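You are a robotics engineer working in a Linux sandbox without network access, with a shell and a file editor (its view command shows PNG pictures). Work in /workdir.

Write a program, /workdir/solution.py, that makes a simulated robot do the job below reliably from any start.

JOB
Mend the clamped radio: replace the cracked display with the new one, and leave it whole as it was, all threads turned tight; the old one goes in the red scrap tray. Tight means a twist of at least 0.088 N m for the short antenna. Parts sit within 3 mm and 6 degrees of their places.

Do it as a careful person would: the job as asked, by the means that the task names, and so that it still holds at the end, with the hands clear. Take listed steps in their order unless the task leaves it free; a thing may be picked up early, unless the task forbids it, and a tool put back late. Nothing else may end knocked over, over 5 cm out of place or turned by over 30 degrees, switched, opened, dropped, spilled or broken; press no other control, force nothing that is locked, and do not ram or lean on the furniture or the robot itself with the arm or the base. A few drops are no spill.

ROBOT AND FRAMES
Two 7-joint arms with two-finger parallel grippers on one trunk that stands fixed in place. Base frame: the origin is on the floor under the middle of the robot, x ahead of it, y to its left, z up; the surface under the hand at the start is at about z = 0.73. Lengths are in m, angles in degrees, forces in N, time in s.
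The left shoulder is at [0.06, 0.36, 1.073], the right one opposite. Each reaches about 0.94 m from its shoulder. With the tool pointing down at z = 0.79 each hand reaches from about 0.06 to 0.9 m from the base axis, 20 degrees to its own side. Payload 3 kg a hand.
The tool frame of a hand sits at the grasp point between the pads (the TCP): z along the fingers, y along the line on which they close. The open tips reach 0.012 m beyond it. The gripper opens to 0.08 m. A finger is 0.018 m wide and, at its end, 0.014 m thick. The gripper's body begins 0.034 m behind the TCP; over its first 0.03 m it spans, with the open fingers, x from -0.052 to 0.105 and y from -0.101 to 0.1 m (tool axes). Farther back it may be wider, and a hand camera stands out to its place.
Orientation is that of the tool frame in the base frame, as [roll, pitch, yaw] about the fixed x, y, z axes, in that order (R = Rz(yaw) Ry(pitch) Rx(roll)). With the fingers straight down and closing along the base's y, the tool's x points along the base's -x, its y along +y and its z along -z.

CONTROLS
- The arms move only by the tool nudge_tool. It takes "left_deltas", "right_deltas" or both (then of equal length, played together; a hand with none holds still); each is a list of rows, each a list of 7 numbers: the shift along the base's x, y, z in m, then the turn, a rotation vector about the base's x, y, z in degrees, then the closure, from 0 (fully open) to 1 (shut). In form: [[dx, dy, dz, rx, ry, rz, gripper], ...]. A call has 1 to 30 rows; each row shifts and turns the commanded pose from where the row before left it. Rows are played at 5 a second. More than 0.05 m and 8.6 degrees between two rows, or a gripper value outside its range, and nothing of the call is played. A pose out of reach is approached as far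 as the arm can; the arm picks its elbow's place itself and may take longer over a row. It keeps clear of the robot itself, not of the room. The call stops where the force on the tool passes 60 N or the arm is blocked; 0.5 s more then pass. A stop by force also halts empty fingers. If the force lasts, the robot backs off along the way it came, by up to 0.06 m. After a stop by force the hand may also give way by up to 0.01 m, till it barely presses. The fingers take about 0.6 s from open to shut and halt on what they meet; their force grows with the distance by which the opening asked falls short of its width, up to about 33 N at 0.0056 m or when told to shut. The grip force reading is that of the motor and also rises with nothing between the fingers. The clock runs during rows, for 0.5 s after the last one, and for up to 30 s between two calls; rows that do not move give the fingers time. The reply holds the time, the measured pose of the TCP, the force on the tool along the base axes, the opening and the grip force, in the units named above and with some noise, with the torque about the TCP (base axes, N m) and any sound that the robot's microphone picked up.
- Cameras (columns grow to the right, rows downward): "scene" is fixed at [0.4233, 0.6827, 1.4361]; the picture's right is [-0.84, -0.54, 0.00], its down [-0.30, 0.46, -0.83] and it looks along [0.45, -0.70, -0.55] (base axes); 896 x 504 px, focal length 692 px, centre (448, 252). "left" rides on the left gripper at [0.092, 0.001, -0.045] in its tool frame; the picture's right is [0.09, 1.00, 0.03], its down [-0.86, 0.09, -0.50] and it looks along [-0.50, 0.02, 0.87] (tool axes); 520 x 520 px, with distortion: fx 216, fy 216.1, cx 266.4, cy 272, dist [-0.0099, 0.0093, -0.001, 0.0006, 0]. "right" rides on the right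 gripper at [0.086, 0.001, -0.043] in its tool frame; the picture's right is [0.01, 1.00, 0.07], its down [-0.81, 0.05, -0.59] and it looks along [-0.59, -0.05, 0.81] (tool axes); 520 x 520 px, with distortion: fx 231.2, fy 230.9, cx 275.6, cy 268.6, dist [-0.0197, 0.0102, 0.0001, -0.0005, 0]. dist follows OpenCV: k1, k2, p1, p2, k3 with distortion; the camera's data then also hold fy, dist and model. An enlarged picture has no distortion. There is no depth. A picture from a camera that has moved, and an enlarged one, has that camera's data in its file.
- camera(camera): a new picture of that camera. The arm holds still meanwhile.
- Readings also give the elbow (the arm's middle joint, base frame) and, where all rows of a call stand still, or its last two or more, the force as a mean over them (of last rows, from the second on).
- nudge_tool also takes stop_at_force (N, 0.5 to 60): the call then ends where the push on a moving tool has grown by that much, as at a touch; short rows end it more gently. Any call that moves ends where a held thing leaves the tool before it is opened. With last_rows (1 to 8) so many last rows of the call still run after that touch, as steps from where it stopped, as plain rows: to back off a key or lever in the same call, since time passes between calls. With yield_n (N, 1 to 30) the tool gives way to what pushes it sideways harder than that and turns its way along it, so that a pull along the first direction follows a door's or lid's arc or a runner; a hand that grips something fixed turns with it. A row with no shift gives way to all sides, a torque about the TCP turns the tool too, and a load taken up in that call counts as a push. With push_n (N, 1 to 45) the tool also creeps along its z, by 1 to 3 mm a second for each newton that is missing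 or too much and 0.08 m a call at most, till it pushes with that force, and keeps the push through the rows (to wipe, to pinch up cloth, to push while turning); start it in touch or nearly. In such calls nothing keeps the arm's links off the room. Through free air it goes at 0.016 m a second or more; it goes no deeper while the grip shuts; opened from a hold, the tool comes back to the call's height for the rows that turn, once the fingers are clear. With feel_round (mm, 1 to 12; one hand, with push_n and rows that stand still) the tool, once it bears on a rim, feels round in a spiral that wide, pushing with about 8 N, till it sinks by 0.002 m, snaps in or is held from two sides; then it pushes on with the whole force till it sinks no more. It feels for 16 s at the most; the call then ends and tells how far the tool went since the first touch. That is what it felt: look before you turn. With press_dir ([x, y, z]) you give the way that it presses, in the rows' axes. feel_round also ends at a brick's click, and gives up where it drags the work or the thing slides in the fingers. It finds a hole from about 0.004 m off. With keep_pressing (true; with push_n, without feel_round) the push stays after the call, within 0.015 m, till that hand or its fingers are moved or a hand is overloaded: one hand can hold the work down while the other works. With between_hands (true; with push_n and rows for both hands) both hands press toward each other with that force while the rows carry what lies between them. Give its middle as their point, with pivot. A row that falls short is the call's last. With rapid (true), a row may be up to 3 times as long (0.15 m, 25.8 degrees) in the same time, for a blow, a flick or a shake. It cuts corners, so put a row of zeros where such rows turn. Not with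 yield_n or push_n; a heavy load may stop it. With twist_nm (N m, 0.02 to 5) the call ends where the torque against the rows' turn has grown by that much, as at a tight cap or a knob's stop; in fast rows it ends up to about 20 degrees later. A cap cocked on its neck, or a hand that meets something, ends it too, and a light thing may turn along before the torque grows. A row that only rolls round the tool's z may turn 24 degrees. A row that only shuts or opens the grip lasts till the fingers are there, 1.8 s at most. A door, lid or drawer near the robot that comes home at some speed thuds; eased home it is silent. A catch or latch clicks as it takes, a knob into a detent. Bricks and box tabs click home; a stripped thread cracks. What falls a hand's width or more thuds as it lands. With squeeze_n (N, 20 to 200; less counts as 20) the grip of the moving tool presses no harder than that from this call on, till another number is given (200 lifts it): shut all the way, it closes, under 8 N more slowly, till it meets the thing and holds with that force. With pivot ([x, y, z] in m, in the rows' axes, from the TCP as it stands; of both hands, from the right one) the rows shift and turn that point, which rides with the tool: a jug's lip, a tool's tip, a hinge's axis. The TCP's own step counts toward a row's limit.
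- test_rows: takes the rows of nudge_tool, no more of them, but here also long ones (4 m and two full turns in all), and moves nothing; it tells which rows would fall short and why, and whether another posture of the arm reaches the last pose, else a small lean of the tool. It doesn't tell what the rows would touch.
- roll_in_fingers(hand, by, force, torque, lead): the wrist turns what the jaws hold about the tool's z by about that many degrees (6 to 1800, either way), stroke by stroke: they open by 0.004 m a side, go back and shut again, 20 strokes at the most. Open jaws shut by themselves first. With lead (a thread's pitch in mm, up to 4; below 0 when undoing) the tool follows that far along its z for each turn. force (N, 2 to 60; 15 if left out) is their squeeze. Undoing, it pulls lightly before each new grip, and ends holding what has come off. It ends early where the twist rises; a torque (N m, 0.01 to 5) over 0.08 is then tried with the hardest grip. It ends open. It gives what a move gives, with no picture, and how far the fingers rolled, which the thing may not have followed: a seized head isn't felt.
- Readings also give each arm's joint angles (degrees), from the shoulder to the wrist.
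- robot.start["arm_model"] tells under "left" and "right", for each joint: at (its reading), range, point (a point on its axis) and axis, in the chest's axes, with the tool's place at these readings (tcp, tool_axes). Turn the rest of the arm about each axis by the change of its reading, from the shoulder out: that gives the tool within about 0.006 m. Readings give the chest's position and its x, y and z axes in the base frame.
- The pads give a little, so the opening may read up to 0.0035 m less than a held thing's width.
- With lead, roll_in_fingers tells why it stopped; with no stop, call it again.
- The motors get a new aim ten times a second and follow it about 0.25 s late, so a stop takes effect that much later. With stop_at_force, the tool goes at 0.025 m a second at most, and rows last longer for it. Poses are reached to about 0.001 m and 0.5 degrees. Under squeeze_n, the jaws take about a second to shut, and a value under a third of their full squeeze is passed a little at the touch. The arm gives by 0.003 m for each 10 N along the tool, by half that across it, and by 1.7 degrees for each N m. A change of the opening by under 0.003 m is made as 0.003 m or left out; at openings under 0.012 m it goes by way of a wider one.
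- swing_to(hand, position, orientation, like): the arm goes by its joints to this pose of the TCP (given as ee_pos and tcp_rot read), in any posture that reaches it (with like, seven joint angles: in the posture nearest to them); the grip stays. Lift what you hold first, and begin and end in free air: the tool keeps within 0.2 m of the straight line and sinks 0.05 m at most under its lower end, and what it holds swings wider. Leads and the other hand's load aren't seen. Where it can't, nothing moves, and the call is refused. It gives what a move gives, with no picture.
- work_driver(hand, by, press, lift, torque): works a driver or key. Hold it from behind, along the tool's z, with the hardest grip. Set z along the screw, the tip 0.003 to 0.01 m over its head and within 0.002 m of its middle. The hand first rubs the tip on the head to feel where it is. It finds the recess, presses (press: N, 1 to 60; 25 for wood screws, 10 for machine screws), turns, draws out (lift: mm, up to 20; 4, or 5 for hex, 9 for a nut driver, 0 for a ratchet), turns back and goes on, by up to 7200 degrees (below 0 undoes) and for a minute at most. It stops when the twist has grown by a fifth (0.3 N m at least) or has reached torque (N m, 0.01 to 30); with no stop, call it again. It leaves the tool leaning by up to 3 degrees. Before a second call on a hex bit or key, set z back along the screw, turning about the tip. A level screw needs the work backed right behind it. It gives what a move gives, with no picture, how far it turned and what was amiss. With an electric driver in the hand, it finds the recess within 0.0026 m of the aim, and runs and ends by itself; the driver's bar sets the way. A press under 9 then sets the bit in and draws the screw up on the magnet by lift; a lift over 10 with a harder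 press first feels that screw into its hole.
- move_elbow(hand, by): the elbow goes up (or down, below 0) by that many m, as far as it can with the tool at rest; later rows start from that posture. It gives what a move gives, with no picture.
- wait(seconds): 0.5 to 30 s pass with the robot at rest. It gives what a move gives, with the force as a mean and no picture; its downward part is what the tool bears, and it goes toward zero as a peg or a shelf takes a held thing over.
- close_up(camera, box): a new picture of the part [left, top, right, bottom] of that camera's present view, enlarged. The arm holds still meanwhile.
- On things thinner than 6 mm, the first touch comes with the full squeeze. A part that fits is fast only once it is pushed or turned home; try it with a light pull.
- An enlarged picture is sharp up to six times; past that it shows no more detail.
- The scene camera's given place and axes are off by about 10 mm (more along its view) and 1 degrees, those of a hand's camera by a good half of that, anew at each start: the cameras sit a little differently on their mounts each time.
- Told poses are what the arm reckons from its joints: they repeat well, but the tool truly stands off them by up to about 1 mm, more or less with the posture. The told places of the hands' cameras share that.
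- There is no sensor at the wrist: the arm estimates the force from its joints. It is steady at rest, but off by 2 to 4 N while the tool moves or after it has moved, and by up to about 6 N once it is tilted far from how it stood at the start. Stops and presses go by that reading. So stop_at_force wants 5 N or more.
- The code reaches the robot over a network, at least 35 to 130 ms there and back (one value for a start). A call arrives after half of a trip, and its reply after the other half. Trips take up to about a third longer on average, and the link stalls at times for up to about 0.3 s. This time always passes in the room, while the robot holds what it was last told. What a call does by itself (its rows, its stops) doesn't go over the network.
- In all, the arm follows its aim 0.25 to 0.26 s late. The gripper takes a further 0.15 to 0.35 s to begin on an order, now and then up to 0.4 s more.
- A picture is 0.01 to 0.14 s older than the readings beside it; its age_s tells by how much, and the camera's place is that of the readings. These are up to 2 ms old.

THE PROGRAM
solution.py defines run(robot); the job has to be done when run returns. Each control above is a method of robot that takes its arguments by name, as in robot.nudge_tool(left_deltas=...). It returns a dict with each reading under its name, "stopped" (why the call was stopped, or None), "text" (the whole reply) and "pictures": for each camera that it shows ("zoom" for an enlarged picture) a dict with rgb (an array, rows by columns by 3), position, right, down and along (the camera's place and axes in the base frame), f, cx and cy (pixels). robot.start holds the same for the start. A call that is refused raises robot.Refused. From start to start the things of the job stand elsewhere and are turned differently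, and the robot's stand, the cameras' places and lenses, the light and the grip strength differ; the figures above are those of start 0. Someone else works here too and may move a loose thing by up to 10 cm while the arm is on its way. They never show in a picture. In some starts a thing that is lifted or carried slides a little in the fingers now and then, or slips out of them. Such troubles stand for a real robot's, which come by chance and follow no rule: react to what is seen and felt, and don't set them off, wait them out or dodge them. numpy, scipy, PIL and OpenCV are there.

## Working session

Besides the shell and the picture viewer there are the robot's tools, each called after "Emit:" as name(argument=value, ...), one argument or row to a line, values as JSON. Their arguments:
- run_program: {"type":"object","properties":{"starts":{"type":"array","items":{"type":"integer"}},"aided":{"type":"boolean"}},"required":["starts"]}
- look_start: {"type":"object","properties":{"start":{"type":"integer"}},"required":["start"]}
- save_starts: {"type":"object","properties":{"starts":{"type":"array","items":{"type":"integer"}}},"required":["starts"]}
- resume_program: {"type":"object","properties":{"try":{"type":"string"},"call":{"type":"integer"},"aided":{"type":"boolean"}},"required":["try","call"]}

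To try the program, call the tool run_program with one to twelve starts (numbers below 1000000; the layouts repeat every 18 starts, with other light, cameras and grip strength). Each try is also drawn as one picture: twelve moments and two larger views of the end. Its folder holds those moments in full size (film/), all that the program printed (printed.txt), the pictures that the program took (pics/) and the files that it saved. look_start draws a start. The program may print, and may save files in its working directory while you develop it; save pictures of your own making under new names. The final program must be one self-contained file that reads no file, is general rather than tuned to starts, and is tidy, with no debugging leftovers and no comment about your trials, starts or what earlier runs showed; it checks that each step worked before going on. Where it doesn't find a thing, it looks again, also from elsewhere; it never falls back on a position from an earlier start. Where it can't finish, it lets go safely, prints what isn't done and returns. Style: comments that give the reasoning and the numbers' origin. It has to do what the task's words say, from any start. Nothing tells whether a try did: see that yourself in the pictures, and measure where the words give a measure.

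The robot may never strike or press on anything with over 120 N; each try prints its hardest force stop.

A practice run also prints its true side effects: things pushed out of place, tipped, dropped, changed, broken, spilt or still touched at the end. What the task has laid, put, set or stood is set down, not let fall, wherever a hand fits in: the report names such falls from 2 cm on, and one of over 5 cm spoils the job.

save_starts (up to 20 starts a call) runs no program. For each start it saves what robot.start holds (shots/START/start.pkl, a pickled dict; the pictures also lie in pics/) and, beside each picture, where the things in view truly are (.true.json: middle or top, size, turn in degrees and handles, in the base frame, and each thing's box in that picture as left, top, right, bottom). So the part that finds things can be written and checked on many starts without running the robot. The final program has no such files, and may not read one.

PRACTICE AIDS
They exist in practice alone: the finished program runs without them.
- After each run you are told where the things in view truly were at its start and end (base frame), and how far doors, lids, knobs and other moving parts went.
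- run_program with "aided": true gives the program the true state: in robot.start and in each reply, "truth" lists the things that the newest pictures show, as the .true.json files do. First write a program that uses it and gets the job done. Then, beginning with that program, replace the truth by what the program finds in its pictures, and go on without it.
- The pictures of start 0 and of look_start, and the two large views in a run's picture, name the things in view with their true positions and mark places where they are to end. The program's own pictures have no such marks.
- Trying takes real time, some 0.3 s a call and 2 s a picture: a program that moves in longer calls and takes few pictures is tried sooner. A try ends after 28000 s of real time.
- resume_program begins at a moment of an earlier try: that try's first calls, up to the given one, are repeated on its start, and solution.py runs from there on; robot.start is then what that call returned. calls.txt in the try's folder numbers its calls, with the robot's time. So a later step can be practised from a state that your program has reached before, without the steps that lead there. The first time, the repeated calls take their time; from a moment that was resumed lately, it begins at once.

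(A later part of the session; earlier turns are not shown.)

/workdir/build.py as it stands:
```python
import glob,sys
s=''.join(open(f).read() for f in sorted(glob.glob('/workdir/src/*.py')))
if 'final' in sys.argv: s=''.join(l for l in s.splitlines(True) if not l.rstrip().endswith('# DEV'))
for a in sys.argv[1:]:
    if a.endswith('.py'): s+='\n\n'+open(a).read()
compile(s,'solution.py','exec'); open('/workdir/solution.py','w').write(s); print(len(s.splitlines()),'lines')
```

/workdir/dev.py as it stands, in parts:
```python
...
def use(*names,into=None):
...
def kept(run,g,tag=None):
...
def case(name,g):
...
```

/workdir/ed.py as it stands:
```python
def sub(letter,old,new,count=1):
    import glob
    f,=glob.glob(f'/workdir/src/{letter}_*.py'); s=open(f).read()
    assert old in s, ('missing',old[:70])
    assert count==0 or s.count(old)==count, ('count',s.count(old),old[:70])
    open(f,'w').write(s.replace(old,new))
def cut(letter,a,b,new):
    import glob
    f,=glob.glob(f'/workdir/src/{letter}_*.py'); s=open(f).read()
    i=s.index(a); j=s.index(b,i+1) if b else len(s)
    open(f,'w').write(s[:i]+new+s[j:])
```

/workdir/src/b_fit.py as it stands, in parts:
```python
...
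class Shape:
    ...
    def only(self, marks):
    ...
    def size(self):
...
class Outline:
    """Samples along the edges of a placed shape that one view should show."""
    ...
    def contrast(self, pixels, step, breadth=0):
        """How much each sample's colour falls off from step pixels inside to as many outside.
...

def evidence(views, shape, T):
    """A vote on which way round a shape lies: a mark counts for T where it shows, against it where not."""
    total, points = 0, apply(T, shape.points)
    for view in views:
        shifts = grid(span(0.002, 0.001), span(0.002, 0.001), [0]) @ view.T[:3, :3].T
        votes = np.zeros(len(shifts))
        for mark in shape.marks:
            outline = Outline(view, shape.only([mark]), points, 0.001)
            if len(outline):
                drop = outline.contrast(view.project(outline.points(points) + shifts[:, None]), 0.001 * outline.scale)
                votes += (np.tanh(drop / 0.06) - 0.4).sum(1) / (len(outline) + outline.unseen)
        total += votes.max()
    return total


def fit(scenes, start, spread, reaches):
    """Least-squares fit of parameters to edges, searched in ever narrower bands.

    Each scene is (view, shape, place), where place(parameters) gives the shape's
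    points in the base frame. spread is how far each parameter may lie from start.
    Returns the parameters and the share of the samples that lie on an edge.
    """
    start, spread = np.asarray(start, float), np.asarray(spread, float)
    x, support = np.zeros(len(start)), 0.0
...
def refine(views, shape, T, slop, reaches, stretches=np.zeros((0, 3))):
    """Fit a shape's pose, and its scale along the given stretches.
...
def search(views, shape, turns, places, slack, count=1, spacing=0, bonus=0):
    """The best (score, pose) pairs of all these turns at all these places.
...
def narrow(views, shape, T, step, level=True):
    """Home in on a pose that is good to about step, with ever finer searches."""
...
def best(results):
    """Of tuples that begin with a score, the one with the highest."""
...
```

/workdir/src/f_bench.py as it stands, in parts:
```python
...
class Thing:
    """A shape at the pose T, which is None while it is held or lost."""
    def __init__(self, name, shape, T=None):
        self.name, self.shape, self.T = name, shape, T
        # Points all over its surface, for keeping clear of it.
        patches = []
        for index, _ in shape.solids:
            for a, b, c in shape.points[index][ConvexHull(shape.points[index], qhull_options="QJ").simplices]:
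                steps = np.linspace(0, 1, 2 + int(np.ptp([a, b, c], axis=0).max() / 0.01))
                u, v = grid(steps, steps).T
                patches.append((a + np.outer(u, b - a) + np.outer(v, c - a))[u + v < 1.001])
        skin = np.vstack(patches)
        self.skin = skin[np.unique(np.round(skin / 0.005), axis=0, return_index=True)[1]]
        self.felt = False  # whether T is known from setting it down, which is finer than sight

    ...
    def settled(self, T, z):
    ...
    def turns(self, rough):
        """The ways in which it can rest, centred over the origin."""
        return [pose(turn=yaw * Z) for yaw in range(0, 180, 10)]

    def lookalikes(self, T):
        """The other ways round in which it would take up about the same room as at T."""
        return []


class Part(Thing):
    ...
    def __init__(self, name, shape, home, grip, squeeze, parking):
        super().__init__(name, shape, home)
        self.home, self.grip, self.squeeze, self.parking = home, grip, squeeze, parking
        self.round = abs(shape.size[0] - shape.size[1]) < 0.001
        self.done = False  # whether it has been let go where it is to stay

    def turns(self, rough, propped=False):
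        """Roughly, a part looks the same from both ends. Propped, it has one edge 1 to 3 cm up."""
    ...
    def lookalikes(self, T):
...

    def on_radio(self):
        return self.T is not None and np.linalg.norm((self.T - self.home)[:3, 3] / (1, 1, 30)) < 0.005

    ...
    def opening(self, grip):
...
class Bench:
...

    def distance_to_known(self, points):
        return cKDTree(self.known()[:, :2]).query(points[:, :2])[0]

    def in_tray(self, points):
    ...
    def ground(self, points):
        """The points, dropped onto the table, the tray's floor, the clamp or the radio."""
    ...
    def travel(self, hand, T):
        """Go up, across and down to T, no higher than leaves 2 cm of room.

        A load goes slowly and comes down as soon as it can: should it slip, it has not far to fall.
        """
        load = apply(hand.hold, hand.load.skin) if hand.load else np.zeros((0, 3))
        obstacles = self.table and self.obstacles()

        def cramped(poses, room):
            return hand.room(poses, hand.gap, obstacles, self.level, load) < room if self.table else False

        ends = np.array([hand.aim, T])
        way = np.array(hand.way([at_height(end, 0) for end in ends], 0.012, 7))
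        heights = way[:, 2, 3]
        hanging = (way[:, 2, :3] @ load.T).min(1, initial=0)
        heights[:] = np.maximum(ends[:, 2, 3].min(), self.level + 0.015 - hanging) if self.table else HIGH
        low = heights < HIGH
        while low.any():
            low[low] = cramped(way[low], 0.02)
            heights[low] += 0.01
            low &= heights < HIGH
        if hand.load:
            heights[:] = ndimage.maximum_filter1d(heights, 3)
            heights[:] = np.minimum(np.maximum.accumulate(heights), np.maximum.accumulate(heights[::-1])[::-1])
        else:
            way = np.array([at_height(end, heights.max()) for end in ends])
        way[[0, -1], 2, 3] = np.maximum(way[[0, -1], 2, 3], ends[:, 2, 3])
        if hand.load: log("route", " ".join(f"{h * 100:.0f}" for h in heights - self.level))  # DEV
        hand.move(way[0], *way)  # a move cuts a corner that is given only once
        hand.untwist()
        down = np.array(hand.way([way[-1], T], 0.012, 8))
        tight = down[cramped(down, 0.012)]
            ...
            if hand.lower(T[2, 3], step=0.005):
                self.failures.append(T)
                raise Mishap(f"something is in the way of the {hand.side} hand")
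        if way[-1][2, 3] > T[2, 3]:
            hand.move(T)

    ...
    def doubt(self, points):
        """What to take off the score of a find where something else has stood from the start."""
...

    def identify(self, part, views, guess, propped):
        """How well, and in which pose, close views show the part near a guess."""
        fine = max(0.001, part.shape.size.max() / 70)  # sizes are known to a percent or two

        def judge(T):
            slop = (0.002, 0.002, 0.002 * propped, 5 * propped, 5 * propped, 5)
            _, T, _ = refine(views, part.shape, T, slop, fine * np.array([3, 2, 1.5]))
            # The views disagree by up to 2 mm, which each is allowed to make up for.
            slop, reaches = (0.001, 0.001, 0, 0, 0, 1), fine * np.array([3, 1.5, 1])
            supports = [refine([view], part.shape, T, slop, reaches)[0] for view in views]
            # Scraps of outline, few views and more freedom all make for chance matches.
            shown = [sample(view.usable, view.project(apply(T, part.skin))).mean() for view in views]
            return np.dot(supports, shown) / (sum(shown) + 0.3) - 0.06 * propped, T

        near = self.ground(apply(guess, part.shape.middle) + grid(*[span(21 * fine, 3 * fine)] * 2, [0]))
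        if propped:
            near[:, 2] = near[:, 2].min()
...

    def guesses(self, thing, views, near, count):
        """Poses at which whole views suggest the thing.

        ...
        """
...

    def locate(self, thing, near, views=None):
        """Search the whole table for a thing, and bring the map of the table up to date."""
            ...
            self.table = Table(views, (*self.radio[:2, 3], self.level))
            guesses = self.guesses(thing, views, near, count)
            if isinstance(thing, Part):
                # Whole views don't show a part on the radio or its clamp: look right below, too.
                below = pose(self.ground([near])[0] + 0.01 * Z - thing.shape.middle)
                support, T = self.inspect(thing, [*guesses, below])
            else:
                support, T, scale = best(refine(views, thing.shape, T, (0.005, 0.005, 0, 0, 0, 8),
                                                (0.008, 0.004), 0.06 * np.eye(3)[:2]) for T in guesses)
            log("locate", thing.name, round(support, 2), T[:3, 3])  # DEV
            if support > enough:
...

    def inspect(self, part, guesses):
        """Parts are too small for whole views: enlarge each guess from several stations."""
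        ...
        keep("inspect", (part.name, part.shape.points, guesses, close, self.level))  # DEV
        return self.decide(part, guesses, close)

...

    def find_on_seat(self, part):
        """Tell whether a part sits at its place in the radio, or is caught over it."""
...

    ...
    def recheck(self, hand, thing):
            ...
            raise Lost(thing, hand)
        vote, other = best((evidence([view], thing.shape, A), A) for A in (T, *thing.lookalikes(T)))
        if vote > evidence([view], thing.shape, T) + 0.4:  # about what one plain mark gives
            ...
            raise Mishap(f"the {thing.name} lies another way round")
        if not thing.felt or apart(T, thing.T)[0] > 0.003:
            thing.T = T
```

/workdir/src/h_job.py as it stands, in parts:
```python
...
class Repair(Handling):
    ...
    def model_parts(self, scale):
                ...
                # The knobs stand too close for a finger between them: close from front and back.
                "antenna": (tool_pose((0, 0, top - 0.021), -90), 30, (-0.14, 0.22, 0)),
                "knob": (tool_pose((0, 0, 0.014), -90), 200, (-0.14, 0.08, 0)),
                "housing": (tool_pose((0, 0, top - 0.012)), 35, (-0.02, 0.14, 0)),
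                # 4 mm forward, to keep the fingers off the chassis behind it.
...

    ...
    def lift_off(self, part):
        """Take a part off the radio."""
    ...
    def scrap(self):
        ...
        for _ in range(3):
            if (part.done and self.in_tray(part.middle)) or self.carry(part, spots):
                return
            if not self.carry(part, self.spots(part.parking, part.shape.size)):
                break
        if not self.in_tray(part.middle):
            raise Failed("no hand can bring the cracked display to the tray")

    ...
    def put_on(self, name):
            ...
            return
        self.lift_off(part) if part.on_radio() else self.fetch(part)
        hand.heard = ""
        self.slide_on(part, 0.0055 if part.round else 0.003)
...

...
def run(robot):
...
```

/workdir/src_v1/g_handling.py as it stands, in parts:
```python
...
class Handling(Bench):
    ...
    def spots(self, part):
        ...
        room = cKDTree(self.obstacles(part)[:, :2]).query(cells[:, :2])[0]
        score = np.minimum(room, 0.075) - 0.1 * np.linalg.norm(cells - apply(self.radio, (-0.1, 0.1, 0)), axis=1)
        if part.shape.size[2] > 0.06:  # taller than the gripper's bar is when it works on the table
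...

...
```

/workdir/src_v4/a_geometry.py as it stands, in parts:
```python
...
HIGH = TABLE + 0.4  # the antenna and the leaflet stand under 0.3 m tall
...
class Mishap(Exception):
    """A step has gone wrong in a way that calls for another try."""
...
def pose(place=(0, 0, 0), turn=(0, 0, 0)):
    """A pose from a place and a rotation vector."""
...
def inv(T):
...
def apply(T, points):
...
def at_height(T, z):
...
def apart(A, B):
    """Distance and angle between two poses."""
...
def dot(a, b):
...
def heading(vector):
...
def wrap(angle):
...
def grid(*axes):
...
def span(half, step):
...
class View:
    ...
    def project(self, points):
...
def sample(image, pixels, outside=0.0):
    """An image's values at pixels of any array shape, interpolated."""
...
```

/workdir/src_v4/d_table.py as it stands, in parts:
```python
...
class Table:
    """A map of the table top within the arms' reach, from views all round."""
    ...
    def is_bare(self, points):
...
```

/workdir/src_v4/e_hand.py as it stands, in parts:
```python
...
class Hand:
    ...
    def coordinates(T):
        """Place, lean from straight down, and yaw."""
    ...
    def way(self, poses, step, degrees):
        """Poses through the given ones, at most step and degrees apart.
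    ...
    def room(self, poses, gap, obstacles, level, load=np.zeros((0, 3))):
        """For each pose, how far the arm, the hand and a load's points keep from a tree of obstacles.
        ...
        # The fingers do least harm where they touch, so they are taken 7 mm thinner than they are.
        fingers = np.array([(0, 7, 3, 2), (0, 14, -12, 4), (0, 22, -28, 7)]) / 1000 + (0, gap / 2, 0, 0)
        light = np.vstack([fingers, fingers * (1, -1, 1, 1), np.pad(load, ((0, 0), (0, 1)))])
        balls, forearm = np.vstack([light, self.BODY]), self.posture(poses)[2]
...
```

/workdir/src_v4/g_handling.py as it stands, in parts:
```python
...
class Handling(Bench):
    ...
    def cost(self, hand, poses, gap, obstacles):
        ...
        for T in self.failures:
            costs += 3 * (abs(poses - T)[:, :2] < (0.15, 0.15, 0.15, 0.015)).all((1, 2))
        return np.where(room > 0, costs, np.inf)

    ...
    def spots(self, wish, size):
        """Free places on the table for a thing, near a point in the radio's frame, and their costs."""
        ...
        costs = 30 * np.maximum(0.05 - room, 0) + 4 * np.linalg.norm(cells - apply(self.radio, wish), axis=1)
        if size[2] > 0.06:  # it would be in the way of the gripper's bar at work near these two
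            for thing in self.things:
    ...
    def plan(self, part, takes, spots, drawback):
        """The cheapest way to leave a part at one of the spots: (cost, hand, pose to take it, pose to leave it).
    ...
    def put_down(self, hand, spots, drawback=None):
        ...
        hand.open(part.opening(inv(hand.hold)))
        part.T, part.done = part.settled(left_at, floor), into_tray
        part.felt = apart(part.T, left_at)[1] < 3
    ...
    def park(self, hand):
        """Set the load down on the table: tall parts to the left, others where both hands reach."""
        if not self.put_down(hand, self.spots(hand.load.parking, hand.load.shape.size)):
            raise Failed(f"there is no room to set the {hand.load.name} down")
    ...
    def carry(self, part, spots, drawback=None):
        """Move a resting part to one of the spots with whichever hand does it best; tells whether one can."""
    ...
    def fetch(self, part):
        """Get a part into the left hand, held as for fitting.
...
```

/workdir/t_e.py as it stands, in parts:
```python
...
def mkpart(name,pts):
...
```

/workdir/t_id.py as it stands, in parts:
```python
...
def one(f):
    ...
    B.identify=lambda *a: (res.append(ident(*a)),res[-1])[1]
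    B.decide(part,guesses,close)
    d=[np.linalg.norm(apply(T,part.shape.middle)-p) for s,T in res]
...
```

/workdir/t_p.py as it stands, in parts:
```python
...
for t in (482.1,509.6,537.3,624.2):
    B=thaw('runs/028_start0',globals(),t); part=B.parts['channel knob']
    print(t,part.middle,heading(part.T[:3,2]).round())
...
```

```bash
cd /workdir && cat /tmp/bash_jobs.1000/99ef8699f1b6/stdout; cat t_v.py; python t_v.py 029_start8 525 610 2>&1 | tail -3
```

```text
10_0210 ant .82 0mm f.14 #0 | 11_0194 ant .86 1mm f.10 #0 | 12_0201 ant .67 1mm f.40 #0 | 14_0291 ant .81 3mm f-0.02 #0
15_0201 ant .73 1mm f.05 #0 | 16_0214 ant .77 2mm f.15 #0 | 17_0198 ant .66 0mm f.40 #0 | 1_0208  ant .74 0mm f.40 #0
4_0198  ant .86 1mm f.41 #0 | 5_0215  ant .70 2mm f.39 #0 | 8_0210  ant .84 1mm f.21 #0 | 10_0466 cha none f.34 #-
10_0576 cha none f.31 #- | 10_0623 cha none f.29 #- | 11_0478 cha .73 1mm f.31 #0 | 12_0378 cha .58 1mm f.18 #0
14_0538 cha none f.13 #floor | 15_0474 cha none f.17 #floor | 16_0413 cha .76 2mm f.10 #0 | 16_0495 cha none f.14 #-
17_0368 cha .76 1mm f.13 #0 | 1_0419  cha .57 2mm f.21 #0 | 1_0480  cha none f.27 #3 | 1_0525  cha none f.28 #3
1_0573  cha none f.26 #4 | 4_0414  cha .75 0mm f.15 #0 | 5_0487  cha none f.07 #floor | 8_0489  cha .69 2mm f.16 #0
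8_0551  cha .70 1mm f.10 #0 | 8_0612  cha .69 2mm f.03 #0 | 8_0678  cha .68 2mm f.03 #0 | 9_0468  cha .66 1mm f.04 #0
10_0942 cra none f.24 #floor | 11_0858 cra .65 2mm f.33 #0 | 12_0700 cra .69 0mm f.17 #0 | 14_0848 cra .65 3mm f.40 #0
15_0752 cra .48 6mm 82/98 f.20 #0 | 16_0875 cra none f.30 #floor | 1_0801  cra .69 1mm f.22 #0 | 4_1195  cra none f.43 #floor
5_0802  cra .49 3mm f.24 #0 | 5_0928  cra .62 1mm f.69 #1 | 8_0915  cra .80 2mm f.23 #0 | 9_0728  cra none f.24 #3
10_0761 hou .77 2mm f.00 #0 | 11_0603 hou .71 1mm f.00 #0 | 12_0569 hou .72 2mm f.00 #0 | 14_0660 hou .69 2mm f.00 #0
15_0614 hou .79 0mm f.00 #0 | 16_0633 hou .71 2mm f.00 #0 | 17_0462 hou .69 1mm f.00 #0 | 1_0672  hou .72 1mm f.29 #0
4_0539  hou .64 1mm f-0.11 #0 | 4_0586  hou .70 1mm f.43 #0 | 4_0647  hou none f.45 #0 | 4_0804  hou none f.13 #0
4_0946  hou none f.46 #0 | 5_0623  hou .77 1mm f.00 #0 | 8_0778  hou .77 4mm f.00 #0 | 9_0636  hou .78 1mm f.00 #0
10_0057 new .61 1mm f.32 #0 | 11_0054 new .62 1mm f.32 #0 | 12_0056 new .71 0mm f.32 #0 | 14_0055 new .71 2mm f.28 #0
15_0056 new .69 1mm f.18 #0 | 16_0059 new .54 1mm f.29 #1 | 17_0057 new .58 1mm f.20 #1 | 1_0055  new .61 1mm f.23 #1
4_0054  new .70 1mm f.21 #0 | 5_0057  new .62 2mm f.27 #2 | 8_0059  new .61 2mm f.36 #1 | 9_0058  new .71 2mm f.29 #0
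10_0326 vol .66 0mm f.04 #0 | 11_0357 vol none f.04 #floor | 14_0418 vol none f.03 #floor | 15_0325 vol .75 0mm f.03 #0
16_0332 vol .72 2mm f.00 #0 | 1_0314  vol .61 0mm f.04 #0 | 4_0305  vol .72 1mm f.07 #0 | 5_0340  vol .68 1mm f.03 #0
8_0340  vol .77 1mm f.03 #0 | 9_0313  vol .76 1mm f.05 #0
from dev import *
use('abcdefgh')
import sys
ims=[]; A=sys.argv[1:]
for run,t0,t1 in zip(A[::3],A[1::3],A[2::3]):
  for t,c,x in kept(run if '/' in run else 'runs/'+run.replace('_','_start'),globals()):
    if t in('still','hold') and float(t0)<=c<=float(t1):
        name,pts,T,v=x
        sh={**{k:s for k,(s,_) in radio_parts().items()},'new display':display_shape(),'scrap tray':tray_shape()}[name]
        sh=sh.scaled(np.ptp(pts,axis=0)/sh.size)
        im=draw(v,sh,apply(T,sh.points),globals())
        im=cv2.resize(im,(400,400),interpolation=cv2.INTER_AREA); cv2.putText(im,f'{run[-2:]} {t} {c:.0f} {name}',(5,20),0,0.6,(255,255,0),2); ims.append(im)
sheet(ims[:12],'/tmp/v.png',4)
  File "/workdir/dev.py", line 38, in kept
    f=open(f'{run}/keep.pkl','rb')
FileNotFoundError: [Errno 2] No such file or directory: 'runs/029_startstart8/keep.pkl'
```

View /tmp/v.png

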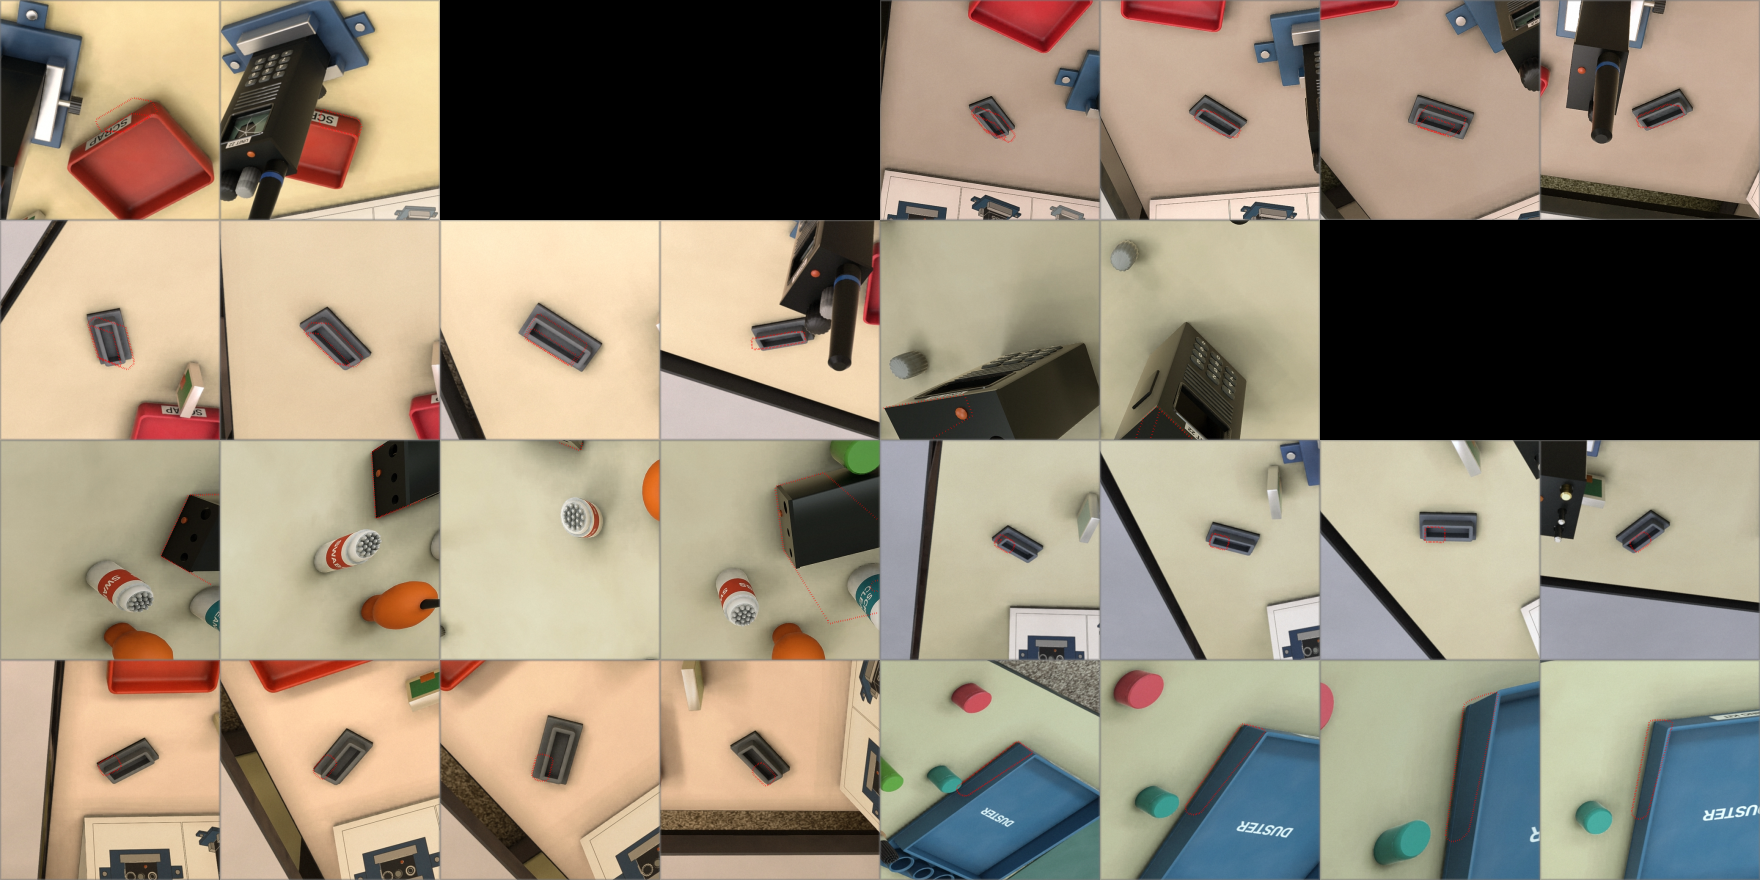

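```bash
cd /workdir && python t_v.py 029_8 525 610 029_9 495 530 2>&1 | tail -3;  awk '$1>497 && $1<560' runs/029_start9/log.txt | grep -v "untwist\|ways" | grep -v "candidate channel knob 0.[0-3]" | cut -c1-170 | head -14
```

```text
 498.6   candidate channel knob 0.69 5 [0.5997 0.1037 0.7437] [ 0.9112 -0.4119 -0.    ] -24
 498.6   candidate channel knob 0.42 4 [ 0.8856 -0.1528  0.7437] [-0.3316  0.9434  0.    ] -251
 498.6 locate channel knob 0.69 [0.5997 0.1037 0.7437]
 498.6 TRUTH channel knob ([0.607, 0.1, 0.743], 87, -114.0, [0.734, 0.753], None) found [0.6078 0.1    0.7437]
 504.5 plan channel knob 346 9.7
 504.5 pick channel knob left [0.6078 0.1    0.7519] [ -8. -18. -24.]
 510.5 still channel knob 0.61 [-0.1472 -0.1918  0.    ] 0.2
 517.9 close channel knob 0.0127 0.014 1
 519.1 plan channel knob 21 9.3
 519.1 placing channel knob left [0.62   0.22   0.7525] [ 10. -17.  30.]
 519.1 route 4 4 4 4 4 4 4 4 4 4 4 5
 523.8 hold channel knob 0.33 [-1.4 -0.   1.4] [0. 0. 0.]
 528.5 set down channel knob 0.2
 530.7 still channel knob 0.59 [0.0338 0.0769 0.    ] 0.4
```

View /tmp/v.png

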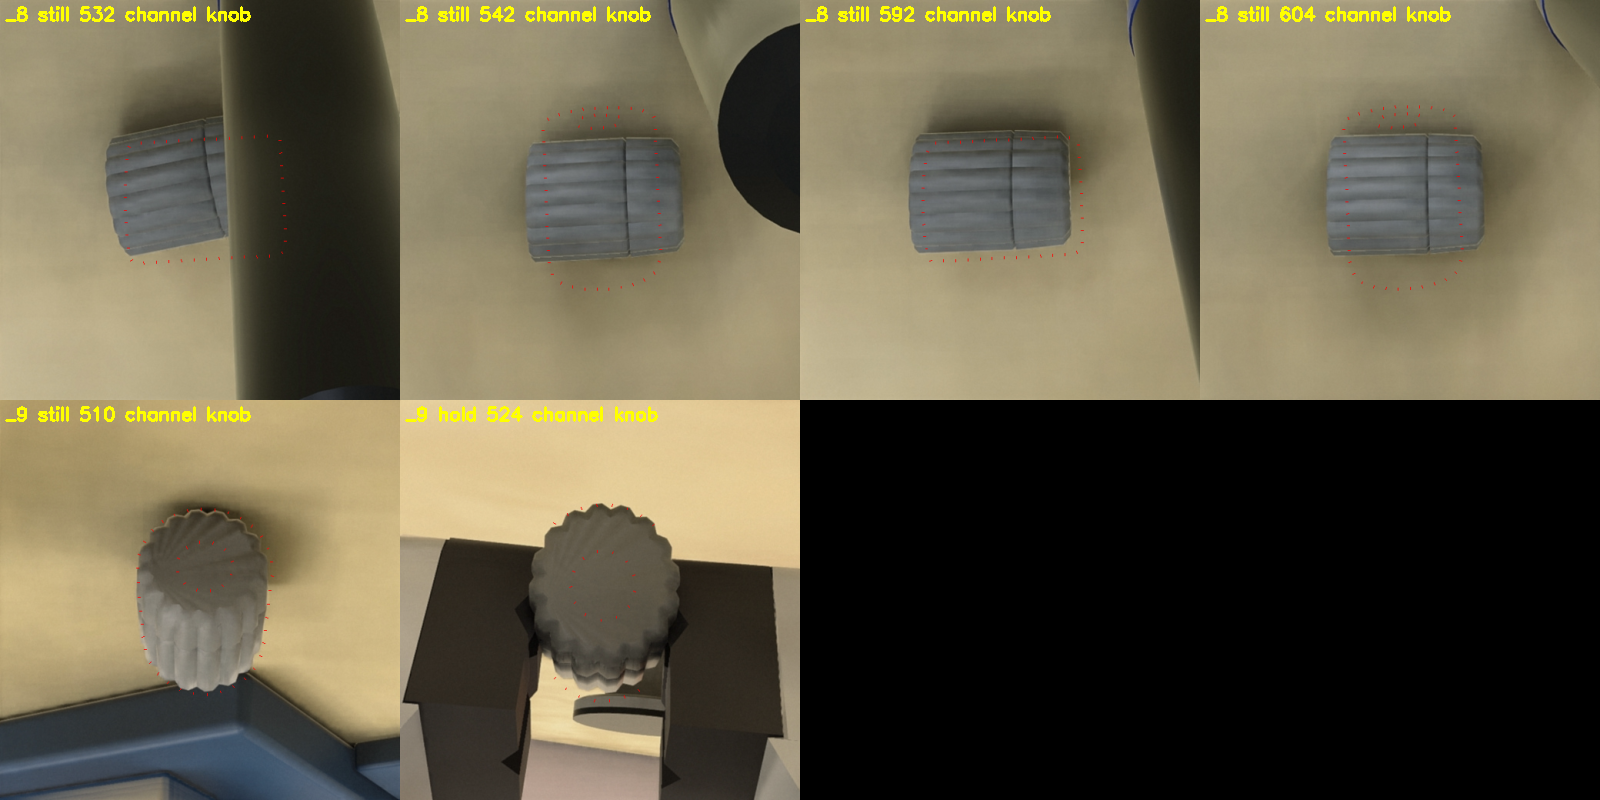

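```bash
cd /workdir && python - <<'EOF'
from ed import *
cut('b','def evidence(','def fit(','''def evidence(view, shape, T):
    """A vote on which way round a shape lies: a mark counts for T where it shows, against it where not."""
    points = apply(T, shape.points)
    shifts = grid(span(2, 1), span(2, 1), [0]) @ view.T[:3, :3].T * min(0.001, shape.size.max() / 50)
    votes = np.zeros(len(shifts))
    for mark in shape.marks:
        outline = Outline(view, shape.only([mark]), points, 0.001)
        if len(outline):
            drop = outline.contrast(view.project(outline.points(points) + shifts[:, None]), 0.001 * outline.scale)
            votes += (np.tanh(drop / 0.06) - 0.4).sum(1) / (len(outline) + outline.unseen)
    return votes.max()


''')
sub('f','''    def lookalikes(self, T):
        """The other ways round in which it would take up about the same room as at T."""
        return []

''','')
sub('f','''yaw in range(0, 180, 10)]

''','''yaw in range(0, 180, 10)]

''')
sub('f','''    def lookalikes(self, T):
        size,''','''    def lookalikes(self, T):
        """The other ways round in which it would take up about the same room as at T."""
        size,''')
sub('f','''        self.done = False  # whether it has been let go where it is to stay
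''','''        self.fine = max(0.001, shape.size.max() / 70)  # how well its edges fit: sizes are known to 1 or 2 %
        self.done = False  # whether it has been fitted for good
''')
sub('f','''    def on_radio(self):''','''    def judge(self, views, T, lean=0):
        """Fit it to close views; returns the support, the pose and the vote of its marks."""
        _, T, _ = refine(views, self.shape, T, (0.002, 0.002, lean / 2500, lean, lean, 5),
                         self.fine * np.array([3, 2, 1.5]))
        # The views disagree by up to 2 mm, which each is allowed to make up for.
        fits = [refine([view], self.shape, T, (0.001, 0.001, 0, 0, 0, 1), self.fine * np.array([3, 1.5, 1]))
                for view in views]
        # Scraps of outline and few views make for chance matches.
        shown = [sample(view.usable, view.project(apply(T, self.skin))).mean() for view in views]
        support = np.dot([support for support, *_ in fits], shown) / (sum(shown) + 0.3)
        return support, T, sum(evidence(view, self.shape, A) for view, (_, A, _) in zip(views, fits))

    def way_round(self, views, T, lean=0, margin=0):
        """The (support, pose) at T, or another way round if that is better by the margin."""
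        ways = [self.judge(views, A, lean) for A in (T, *self.lookalikes(T))]
        log("  ways", np.array([s for s, *_ in ways]).round(2), np.array([e for *_, e in ways]).round(1))  # DEV
        return max(ways, key=lambda way: 4 * way[0] + way[2] + margin * (way is ways[0]))[:2]

    def on_radio(self):''')
cut('f','    def identify(','    def guesses(','''    def identify(self, part, views, guess, propped):
        """How well, and in which pose, close views show the part near a guess."""
        near = self.ground(apply(guess, part.shape.middle) + part.fine * grid(span(21, 3), span(21, 3), [0]))
        if propped:
            near[:, 2] = near[:, 2].min()
        starts = search(views, part.shape, part.turns(propped, propped), near, 2 * part.fine, 5)
        support, T, _ = best(part.judge(views, narrow(views, part.shape, T, 0.004), 5 * propped) for _, T in starts)
        if support > 0.3:
            support, T = part.way_round(views, T, 5 * propped)
        middle = apply(T, part.shape.middle)
        log("  candidate", part.name, round(support, 2), self.doubt(middle), len(views), middle, T[:3, 2], round(heading(T[:3, 1]) - 90))  # DEV
        if any(np.linalg.norm(t.middle - middle) < 0.008 for t in self.things if isinstance(t, Part) and t.T is not None):
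            return 0, T
        return support - self.doubt(middle) - 0.06 * propped, T  # with more freedom, anything fits better

''')
cut('f','        vote, other = best(','        if not thing.felt','''        if small:
            _, other = thing.way_round([view], T, margin=0.3)
            if apart(other, T)[1] > 45:
                thing.T = other
                raise Mishap(f"the {thing.name} lies another way round")
''')
EOF
cat > t_w.py <<'EOF'
from t_e import *
import multiprocessing as mp,sys
log=lambda *a:None
def one(run):
    cv2.setNumThreads(1); out=[]
    for t,c,(name,pts,T,v) in kept(run,globals(),'still'):
        if 'tray' in name: continue
        import t_e; t_e.OLD=run<'runs/028'
        part=mkpart(name,pts)
        s,T,_=refine([v],part.shape,T,(0.002,0.002,0,0,0,3),(0.003,0.0015,0.001))
        if s<0.38: continue
        w=[part.judge([v],A) for A in [T,*part.lookalikes(T)]]; m=[4*a+e for a,_,e in w]; k=1+int(np.argmax(m[1:]))
        out.append((round(m[0]-m[k],2),run[5:].replace('start',''),round(c),name[:4],'z%.0f'%T[2,2],k,round(w[0][0],2),round(w[k][0],2),round(w[0][2],1),round(w[k][2],1)))
    return out
with mp.Pool(2) as P: R=sorted(sum(P.map(one,sorted(glob.glob(sys.argv[1])),1),[]))
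print(len(R))
for r in [r for r in R if r[0]<-0.1][:40]: print(*r)
EOF
export OMP_NUM_THREADS=1 OPENBLAS_NUM_THREADS=1; time python t_w.py 'runs/02[679]_*'
```

```text
431
-1.67 029_8 542 chan z0 3 0.31 0.7 -0.1 0.0
-1.63 027_43 1361 hous z1 1 0.59 0.6 -0.8 0.8
-1.62 027_43 752 hous z1 1 0.59 0.59 -0.8 0.8
-1.56 029_8 670 chan z-0 3 0.35 0.74 0.0 0.0
-1.54 027_46 461 hous z-0 3 0.64 0.67 -0.3 1.1
-1.52 027_43 1058 hous z1 1 0.57 0.59 -0.7 0.7
-1.48 027_43 753 hous z1 1 0.59 0.59 -0.8 0.7
-1.46 027_43 1662 hous z1 1 0.58 0.59 -0.7 0.7
-1.45 027_43 1360 hous z1 1 0.58 0.59 -0.7 0.8
-1.45 027_43 1966 hous z1 1 0.57 0.58 -0.7 0.8
-1.45 027_43 2269 hous z1 1 0.58 0.58 -0.7 0.7
-1.42 027_43 1663 hous z1 1 0.58 0.59 -0.7 0.7
-1.42 027_43 1965 hous z1 1 0.59 0.54 -0.8 0.8
-1.4 027_43 2270 hous z1 1 0.58 0.58 -0.7 0.7
-1.39 027_43 1060 hous z1 1 0.59 0.59 -0.7 0.7
-1.17 027_43 450 hous z1 1 0.59 0.59 -0.4 0.7
-1.12 029_9 510 chan z-0 1 0.49 0.7 -0.3 0.0
-0.83 029_16 732 hous z1 2 0.57 0.47 -0.7 0.5
-0.83 029_16 747 hous z-1 1 0.39 0.65 0.5 0.3
-0.83 029_9 531 chan z-0 1 0.46 0.58 -0.4 0.0
-0.77 027_46 451 hous z-0 3 0.62 0.68 0.0 0.6
-0.67 029_5 1291 crac z1 5 0.4 0.57 0.0 0.0
-0.63 027_46 433 hous z0 3 0.65 0.66 0.0 0.6
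-0.59 029_11 983 crac z-0 2 0.23 0.48 0.9 0.5
-0.58 027_52 386 new  z1 4 0.43 0.58 0.0 0.0
-0.57 029_9 545 chan z-0 1 0.64 0.63 0.0 0.6
-0.32 027_52 408 new  z1 5 0.42 0.49 0.0 0.0
-0.31 027_43 426 hous z0 1 0.53 0.49 -0.3 0.2
-0.3 029_16 779 hous z-0 1 0.59 0.66 0.0 0.0
-0.27 029_8 604 chan z0 2 0.36 0.38 -0.2 0.0
-0.26 029_5 1173 crac z1 5 0.43 0.5 0.0 0.0
-0.26 029_5 1211 crac z1 5 0.45 0.51 0.0 0.0
-0.23 029_5 1255 crac z1 5 0.42 0.47 0.0 0.0
-0.22 029_10 375 volu z1 3 0.55 0.61 0.0 0.0
-0.22 029_5 1330 crac z1 5 0.47 0.53 0.0 0.0
-0.2 027_43 446 hous z1 2 0.49 0.4 -0.2 0.3
-0.17 029_5 1130 crac z1 4 0.43 0.47 0.0 0.0
real	0m24.239s
user	0m44.670s
sys	0m1.398s
```

```bash
cd /workdir && python - <<'EOF'
from ed import *
sub('f','''        return max(ways, key=lambda way: 4 * way[0] + way[2] + margin * (way is ways[0]))[:2]
''','''        return max(ways, key=lambda way: (2 + len(views) / 2) * way[0] + way[2] + margin * (way is ways[0]))[:2]
''')
sub('f','''margin=0.3)
''','''margin=0.5)  # about what one plain mark gives
''')
# route
cut('f','''        """Go up, across and down to T''','''        way[[0, -1], 2, 3] =''','''        """Go up, across and down to T, no higher than leaves 2 cm of room.

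        A load goes slowly, and keeps low over the open table: should it slip, it has not far to fall.
        """
        load = apply(hand.hold, hand.load.skin) if hand.load else np.zeros((0, 3))
        obstacles = self.table and self.obstacles()

        def cramped(poses, room):
            return hand.room(poses, hand.gap, obstacles, self.level, load) < room if self.table else False

        ends = np.array([hand.aim, T])
        way = np.array(hand.way([at_height(end, 0) for end in ends], 0.018, 7))
        hanging = (way[:, 2, :3] @ load.T).min(1, initial=0)
        lowest = np.maximum(ends[:, 2, 3].min(), self.level + 0.015 - hanging) if self.table else HIGH
        heights = way[:, 2, 3]
        heights[:] = lowest
        low = heights < HIGH
        while low.any():
            low[low] = cramped(way[low], 0.02)
            heights[low] += 0.01
            low &= heights < HIGH
        raised = np.nonzero(ndimage.binary_dilation(heights > lowest))[0]
        if not hand.load:
            way = np.array([at_height(end, heights.max()) for end in ends])
        elif len(raised):
            heights[raised[0]:raised[-1] + 1] = heights.max()
''')
sub('f','np.ptp([a, b, c], axis=0).max() / 0.01))','np.ptp([a, b, c], axis=0).max() / 0.006))')
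sub('f','np.round(skin / 0.005)','np.round(skin / 0.004)')
sub('f','''                support, T, scale = best(refine(views, thing.shape, T, (0.005, 0.005, 0, 0, 0, 8),
                                                (0.008, 0.004), 0.06 * np.eye(3)[:2]) for T in guesses)
''','''                support, T, _ = best(refine(views, thing.shape, T, (0.005, 0.005, 0, 0, 0, 8),
                                            (0.008, 0.004), 0.06 * np.eye(3)[:2]) for T in guesses)
                log("tray scale", _)  # DEV
''')
sub('e','''        fingers = np.array([(0, 7, 3, 2), (0, 14, -12, 4), (0, 22, -28, 7)]) / 1000 + (0, gap / 2, 0, 0)
''','''        # The first ball is the tip once it has shut by 8 mm.
        fingers = np.array([(0, -1, 3, 2), (0, 7, 3, 2), (0, 14, -12, 4), (0, 22, -28, 7)]) / 1000
        fingers[:, 1] += gap / 2
''')
sub('g','''        return np.where(room > 0, costs, np.inf)''','''        return np.where(room > 0.002, costs, np.inf)''')
sub('g','costs += 3 * (abs(poses - T)','costs += 5 * (abs(poses - T)')
sub('h','(-0.14, 0.22, 0)','(-0.13, 0.23, 0)')
sub('h','(-0.14, 0.08, 0)','(0.04, 0.16, 0)')
sub('h','(-0.02, 0.14, 0)','(-0.1, 0.1, 0)')
sub('h','''            if (part.done and self.in_tray(part.middle)) or self.carry(part, spots):
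                return
            if not self.carry(part, self.spots(part.parking, part.shape.size)):
                break
''','''            if self.in_tray(part.middle) or self.carry(part, spots):
                break
            if not self.carry(part, self.spots(part.parking, part.shape.size)):
                break
''')
sub('g','part.T, part.done = part.settled(left_at, floor), into_tray','part.T = part.settled(left_at, floor)')
sub('f','''                self.failures.append(T)
''','''                self.failures.append(T)
                log("blocked", hand.T[2, 3] - T[2, 3], hand.force, hand.room(hand.T[None], hand.gap, obstacles, self.level), hand.q)  # DEV
''')
EOF
cat t_dry.py
```

```text
"""Planner dry run: random resting poses; count carries until the part can be fitted."""
from dev import *
use('abcdefgh')
import sys,time,collections
rng=np.random.default_rng(int(sys.argv[2])); N=int(sys.argv[3]); G=globals()
runs=[r for r in sorted(glob.glob(sys.argv[1])) if any(True for _ in kept(r,G,'bench'))]
res=collections.defaultdict(list); t0=time.time()
for run in runs:
  B0=thaw(run,G,1e5); log=lambda *a:None
  for n in range(N):
    for h in B0.hands: h.reaches=None
    B=copy.deepcopy(B0)
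    for h in B.hands: h.reaches=lambda p:True
    name=str(rng.choice(['antenna','volume knob','channel knob','housing','new display'])); part=B.parts[name]
    if part.round: B.parts['housing'].T=B.parts['housing'].home
    obs=B.obstacles(part); turns=part.turns(False)+([part.resting(pose(turn=180*X),0)]*4 if 'knob' in name else [])
    while True:
        T=pose(B.radio[:3,3]+[*rng.normal([-0.04,0.05],0.09),0],rng.uniform(0,360)*Z)@turns[rng.integers(len(turns))]
        sk=apply(T,part.skin)
        if obs.query(sk)[0].min()>0.005 and (abs(apply(inv(B.radio),sk)[:,:2])>(0.042,0.056)).any(1).all() and -0.22<apply(inv(B.radio),sk)[:,0].min() and apply(inv(B.radio),sk)[:,0].max()<0.19: break
    part.T=T; seq=[]
    def pick(hand,part,T):
        seq.append(f"{hand.side[0]}{B.cost(hand,T[None],part.opening(inv(part.T)@T),B.obstacles(part))[0]:.1f}")
        hand.load,hand.hold,part.T=part,part.held(inv(part.T)@T),None
    def put_down(hand,spots,drawback=None):
        part=hand.load; *_,T=B.plan(part,[(0,hand,None)],spots,drawback)
        if T is None: return False
        part.T=part.settled(T@hand.hold,B.level); hand.load=None
        seq.append(f"({B.cost(hand,T[None],part.opening(inv(hand.hold)),B.obstacles(part))[0]:.1f} u{part.T[2,2]:.0f} l{apart(part.T,T@hand.hold)[1]:.0f})"); return True
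    B.pick,B.put_down=pick,put_down
    try: B.fetch(part); k=len(seq)//2
    except (Failed,Mishap) as e: k=9
    res[name].append(k)
    if k>2 or len(sys.argv)>4: print(run[-2:],name,apply(inv(B.radio)@T,part.shape.middle).round(3),(inv(B.radio)@T)[:3,2].round(1),k,*seq)
for k,v in res.items(): print(k,sorted(collections.Counter(v).items()))
print(round(time.time()-t0),'s')
```

```bash
cd /workdir && python - <<'EOF'
from ed import *
sub('f','''            guesses = self.guesses(thing, views, near, count)
            if isinstance(thing, Part):
                # Whole views don't show a part on the radio or its clamp: look right below, too.
                below = pose(self.ground([near])[0] + 0.01 * Z - thing.shape.middle)
                support, T = self.inspect(thing, [*guesses, below])
''','''            for part in self.placed_parts():  # a falling part may have knocked others away
                if self.table.is_bare(apply(part.T, part.skin)).mean() > 0.8:
                    log("gone", part.name)  # DEV
                    part.T = None
            guesses = self.guesses(thing, views, near, count)
            if isinstance(thing, Part):
                # Whole views don't show a part on the radio or its clamp: look right below, too.
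                guesses.append(pose(self.ground([near])[0] + 0.01 * Z - thing.shape.middle))
                support, T = self.decide(thing, near, guesses, self.inspect(thing, guesses))
''')
cut('f','''        return self.decide(part, guesses, close)''','    def find_on_seat(','''        return close

    def decide(self, part, near, guesses, close):
        """The best find; of two displays, the nearer one."""
        found = [(0, guesses[0])]
        for propped in (False, True):
            if best(found)[0] < 0.55:
                found += [self.identify(part, views, T, propped) for T, views in zip(guesses, close) if len(views) > 1]
        return max(found, key=lambda find: min(find[0], 0.6) - 0.2 * np.linalg.norm(find[1][:2, 3] - near[:2]))

''')
sub('f','''        if any(np.linalg.norm(t.middle - middle) < 0.008 for t in self.things if isinstance(t, Part) and t.T is not None):
''','''        if any(np.linalg.norm(other.middle - middle) < 0.008 for other in self.placed_parts()):
''')
sub('f','''    def distance_to_known(''','''    def placed_parts(self):
        return [t for t in self.things if isinstance(t, Part) and t.T is not None]

    def distance_to_known(''')
sub('h','''        self.lift_off(part) if part.on_radio() else self.fetch(part)
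''','''        if part.T is None:
            self.locate(part, apply(self.radio, part.parking))
        self.lift_off(part) if part.on_radio() else self.fetch(part)
''')
EOF
sed -i "s/B.decide(part,guesses,close)/B.decide(part,c['near'],guesses,close)/" t_id.py
cat > t_g.py <<'EOF'
from dev import *
use('abcdefgh')
out=[]
for f in sorted(glob.glob('cases/029_*')):
    c=case(f,globals()); B=c['B']; sv=c['rounds'][0][1]
    B.table=Table(sv,(*B.radio[:2,3],B.level))
    for p in B.placed_parts():
        m=B.table.is_bare(apply(p.T,p.skin)).mean()
        if m>0.45: out.append(f'{f[10:-4]}({c["name"][:2]}) {p.name[:3]} {m:.2f}')
print(*out,sep=' | ')
EOF
python t_g.py
cat > t_park.py <<'EOF'
"""Dry run of the normal job: where parts are parked and what the grips cost."""
from dev import *
use('abcdefgh')
import sys
PARK=dict(zip(('antenna','knob','housing'),eval(sys.argv[1]))) if len(sys.argv)>1 else {}
for f in sorted(glob.glob('cases/029_*_005?.pkl')):
    c=case(f,globals()); B=c['B']; t,sv,(_,_,gs,close,_)=c['rounds'][0]
    for th in B.things:
        th.skin=Thing('',th.shape).skin
    B.tray.skin=B.tray.skin[abs(B.tray.skin[:, :2]).max(1) > 0.042]
    nd=B.parts['new display']; tr=c['truth']; nd.T=pose([*tr[0][:2],B.level],(tr[2]+90)*Z)
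    cl=B.table.clutter; B.table.clutter=cl[B.distance_to_known(cl)>0.025]; h=B.left; out=[]
    for name in ('antenna','volume knob','channel knob','housing'):
        p=B.parts[name]; p.parking=(*PARK[name.split()[-1]],0); p.T=None; h.load,h.hold=p,inv(p.grip)
        cost,_,_,T=B.plan(p,[(0,h,None)],B.spots(p.parking,p.shape.size),None); p.T=T@h.hold; p.left=T
        out.append(f"{(apply(inv(B.radio),p.T[:3,3])[:2]*100).round().astype(int)}{wrap(h.coordinates(T)[5]-heading(B.radio[:3,0])):.0f} {cost:.1f}")
    for name in ('housing','channel knob','volume knob','antenna'):
        p=B.parts[name]; out.append('%.1f'%B.cost(h,p.left[None],p.opening(p.grip),B.obstacles(p))[0]); p.T=p.home
    print(f[10:12],*out,(apply(inv(B.radio),B.tray.T[:3,3])[:2]*100).round().astype(int),(apply(inv(B.radio),nd.T[:3,3])[:2]*100).round().astype(int))
EOF
python t_park.py '[(-0.13,0.23),(0.04,0.16),(-0.1,0.1)]'
```

```text
15_0752(cr) vol 1.00 | 17_0462(ho) cha 0.69 | 1_0801(cr) ant 1.00 | 5_0928(cr) new 1.00
10 [-8 22]-56 0.2 [ 4 16]-56 0.0 [-3 14]-101 0.0 [-12  10]-71 0.0 0.0 0.0 0.0 0.0 [ -3 -21] [  5 -12]
11 [-13  23]-66 0.1 [ 4 16]-66 0.0 [10 18]-66 0.0 [-11  11]-81 0.0 0.0 0.0 0.0 0.1 [ 11 -10] [ -3 -18]
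12 [-13  23]-71 0.0 [ 4 16]-131 0.1 [-2 14]-71 0.0 [-5 22]-71 0.0 0.0 0.0 0.0 0.0 [-10 -14] [-14  -1]
14 [-12  19]-54 0.0 [ 9 15]-39 0.2 [-2 14]-69 0.2 [-11  11]-69 0.0 0.0 0.0 0.0 0.0 [-12 -19] [-17  -3]
15 [-16  26]-47 0.0 [-2 20]-17 0.2 [-6 14]-17 0.3 [-18   4]-77 0.0 0.0 0.0 0.1 0.0 [ -5 -18] [ 2 13]
16 [-13  23]-68 0.1 [ 4 16]-68 0.0 [-2 14]-68 0.0 [-11  10]-83 0.0 0.0 0.0 0.0 0.0 [ -4 -15] [ 10 -13]
17 [-13  23]-56 0.0 [ 4 16]-116 0.1 [-2 19]-56 0.0 [-11  10]-71 0.0 0.0 0.0 0.0 0.0 [-11 -18] [ 14 -15]
1_ [-13  21]-68 0.0 [ 4 16]-128 0.1 [-2 14]-68 0.0 [-10  11]-68 0.0 0.0 0.0 0.0 0.0 [-18  -3] [  4 -10]
4_ [-13  23]-43 0.2 [ 4 16]-43 0.0 [-2 13]-73 0.0 [-11  10]-73 0.0 0.0 0.0 0.0 0.2 [10 -8] [ -5 -22]
5_ [-12  23]-30 0.0 [ 4 16]-45 0.0 [-1 21]-45 0.0 [-11  11]-45 0.0 0.0 0.0 0.0 0.0 [12 -7] [  4 -11]
8_ [-13  23]-79 0.1 [ 4 16]-64 0.0 [ 1 22]-34 0.0 [-11  11]-64 0.0 0.0 0.0 0.0 0.1 [-11 -16] [ 21 -17]
9_ [-13  23]-70 0.0 [ 4 16]-70 0.0 [ 9 12]-70 0.0 [-10  11]-85 0.0 0.0 0.0 0.0 0.0 [12 -5] [  2 -16]
```

```bash
cd /workdir && python - <<'EOF'
from ed import *
sub('h','(-0.13, 0.23, 0)','(-0.1, 0.22, 0)')
sub('h','(0.04, 0.16, 0)','(0.06, 0.15, 0)')
sub('g','''        if size[2] > 0.06:  # it would''','''        edge = ndimage.distance_transform_edt(self.table.top, Table.CELL)[::2, ::2][self.table.inner[::2, ::2]]
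        costs += 10 * np.maximum(0.14 - edge, 0)
        if size[2] > 0.06:  # it would''')
sub('g','''        """Set the load down on the table: tall parts to the left, others where both hands reach."""
''','')
EOF
python t_park.py '[(-0.1,0.22),(0.06,0.15),(-0.1,0.1)]' | cut -c1-100; python build.py
```

```text
10 [-10  21]-56 0.0 [ 6 15]-56 0.0 [12 17]19 0.1 [-10  11]-71 0.0 0.0 0.0 0.0 0.0 [ -3 -21] [  5 -12
11 [-10  22]-66 0.0 [ 6 15]-66 0.0 [ 1 18]-51 0.0 [-10  11]-81 0.0 0.0 0.0 0.0 0.0 [ 11 -10] [ -3 -1
12 [-10  22]-71 0.0 [ 6 14]-116 0.0 [-1 17]19 0.1 [-10  12]-71 0.1 0.0 0.0 0.0 0.0 [-10 -14] [-14  -
14 [-2 14]-54 0.0 [16 12]-24 0.3 [10 15]-39 0.3 [-11  11]-69 0.0 0.0 0.0 0.0 0.0 [-12 -19] [-17  -3]
15 [-12  29]-47 0.0 [-2 20]-17 0.3 [ 9 16]58 0.3 [-13   3]-62 0.0 0.0 0.2 0.0 0.0 [ -5 -18] [ 2 13]
16 [-9 22]-68 0.0 [ 6 15]-68 0.0 [ 4 21]-38 0.0 [-10  11]-68 0.0 0.0 0.0 0.0 0.0 [ -4 -15] [ 10 -13]
17 [-10  22]-56 0.0 [ 5 14]-101 0.0 [-1 17]19 0.1 [-9 13]-71 0.0 0.0 0.0 0.0 0.0 [-11 -18] [ 14 -15]
1_ [-10  22]-38 0.0 [ 5 15]-128 0.1 [-2 14]-83 0.2 [-11  13]-68 0.0 0.0 0.2 0.0 0.0 [-18  -3] [  4 -
4_ [-9 21]-43 0.0 [ 6 15]-103 0.0 [ 0 18]-58 0.0 [-10  11]-73 0.0 0.0 0.0 0.0 0.0 [10 -8] [ -5 -22]
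5_ [-10  22]-30 0.0 [ 6 15]-30 0.1 [ 0 17]-75 0.0 [-11  11]-45 0.0 0.0 0.0 0.1 0.0 [12 -7] [  4 -11]
8_ [-10  22]-49 0.0 [ 6 16]-64 0.0 [12 18]-64 0.0 [-11  11]-64 0.0 0.0 0.0 0.0 0.0 [-11 -16] [ 21 -1
9_ [-10  22]-70 0.0 [ 6 15]-70 0.0 [11 11]-70 0.0 [-10  11]-85 0.0 0.0 0.0 0.0 0.0 [12 -5] [  2 -16]
1854 lines
```

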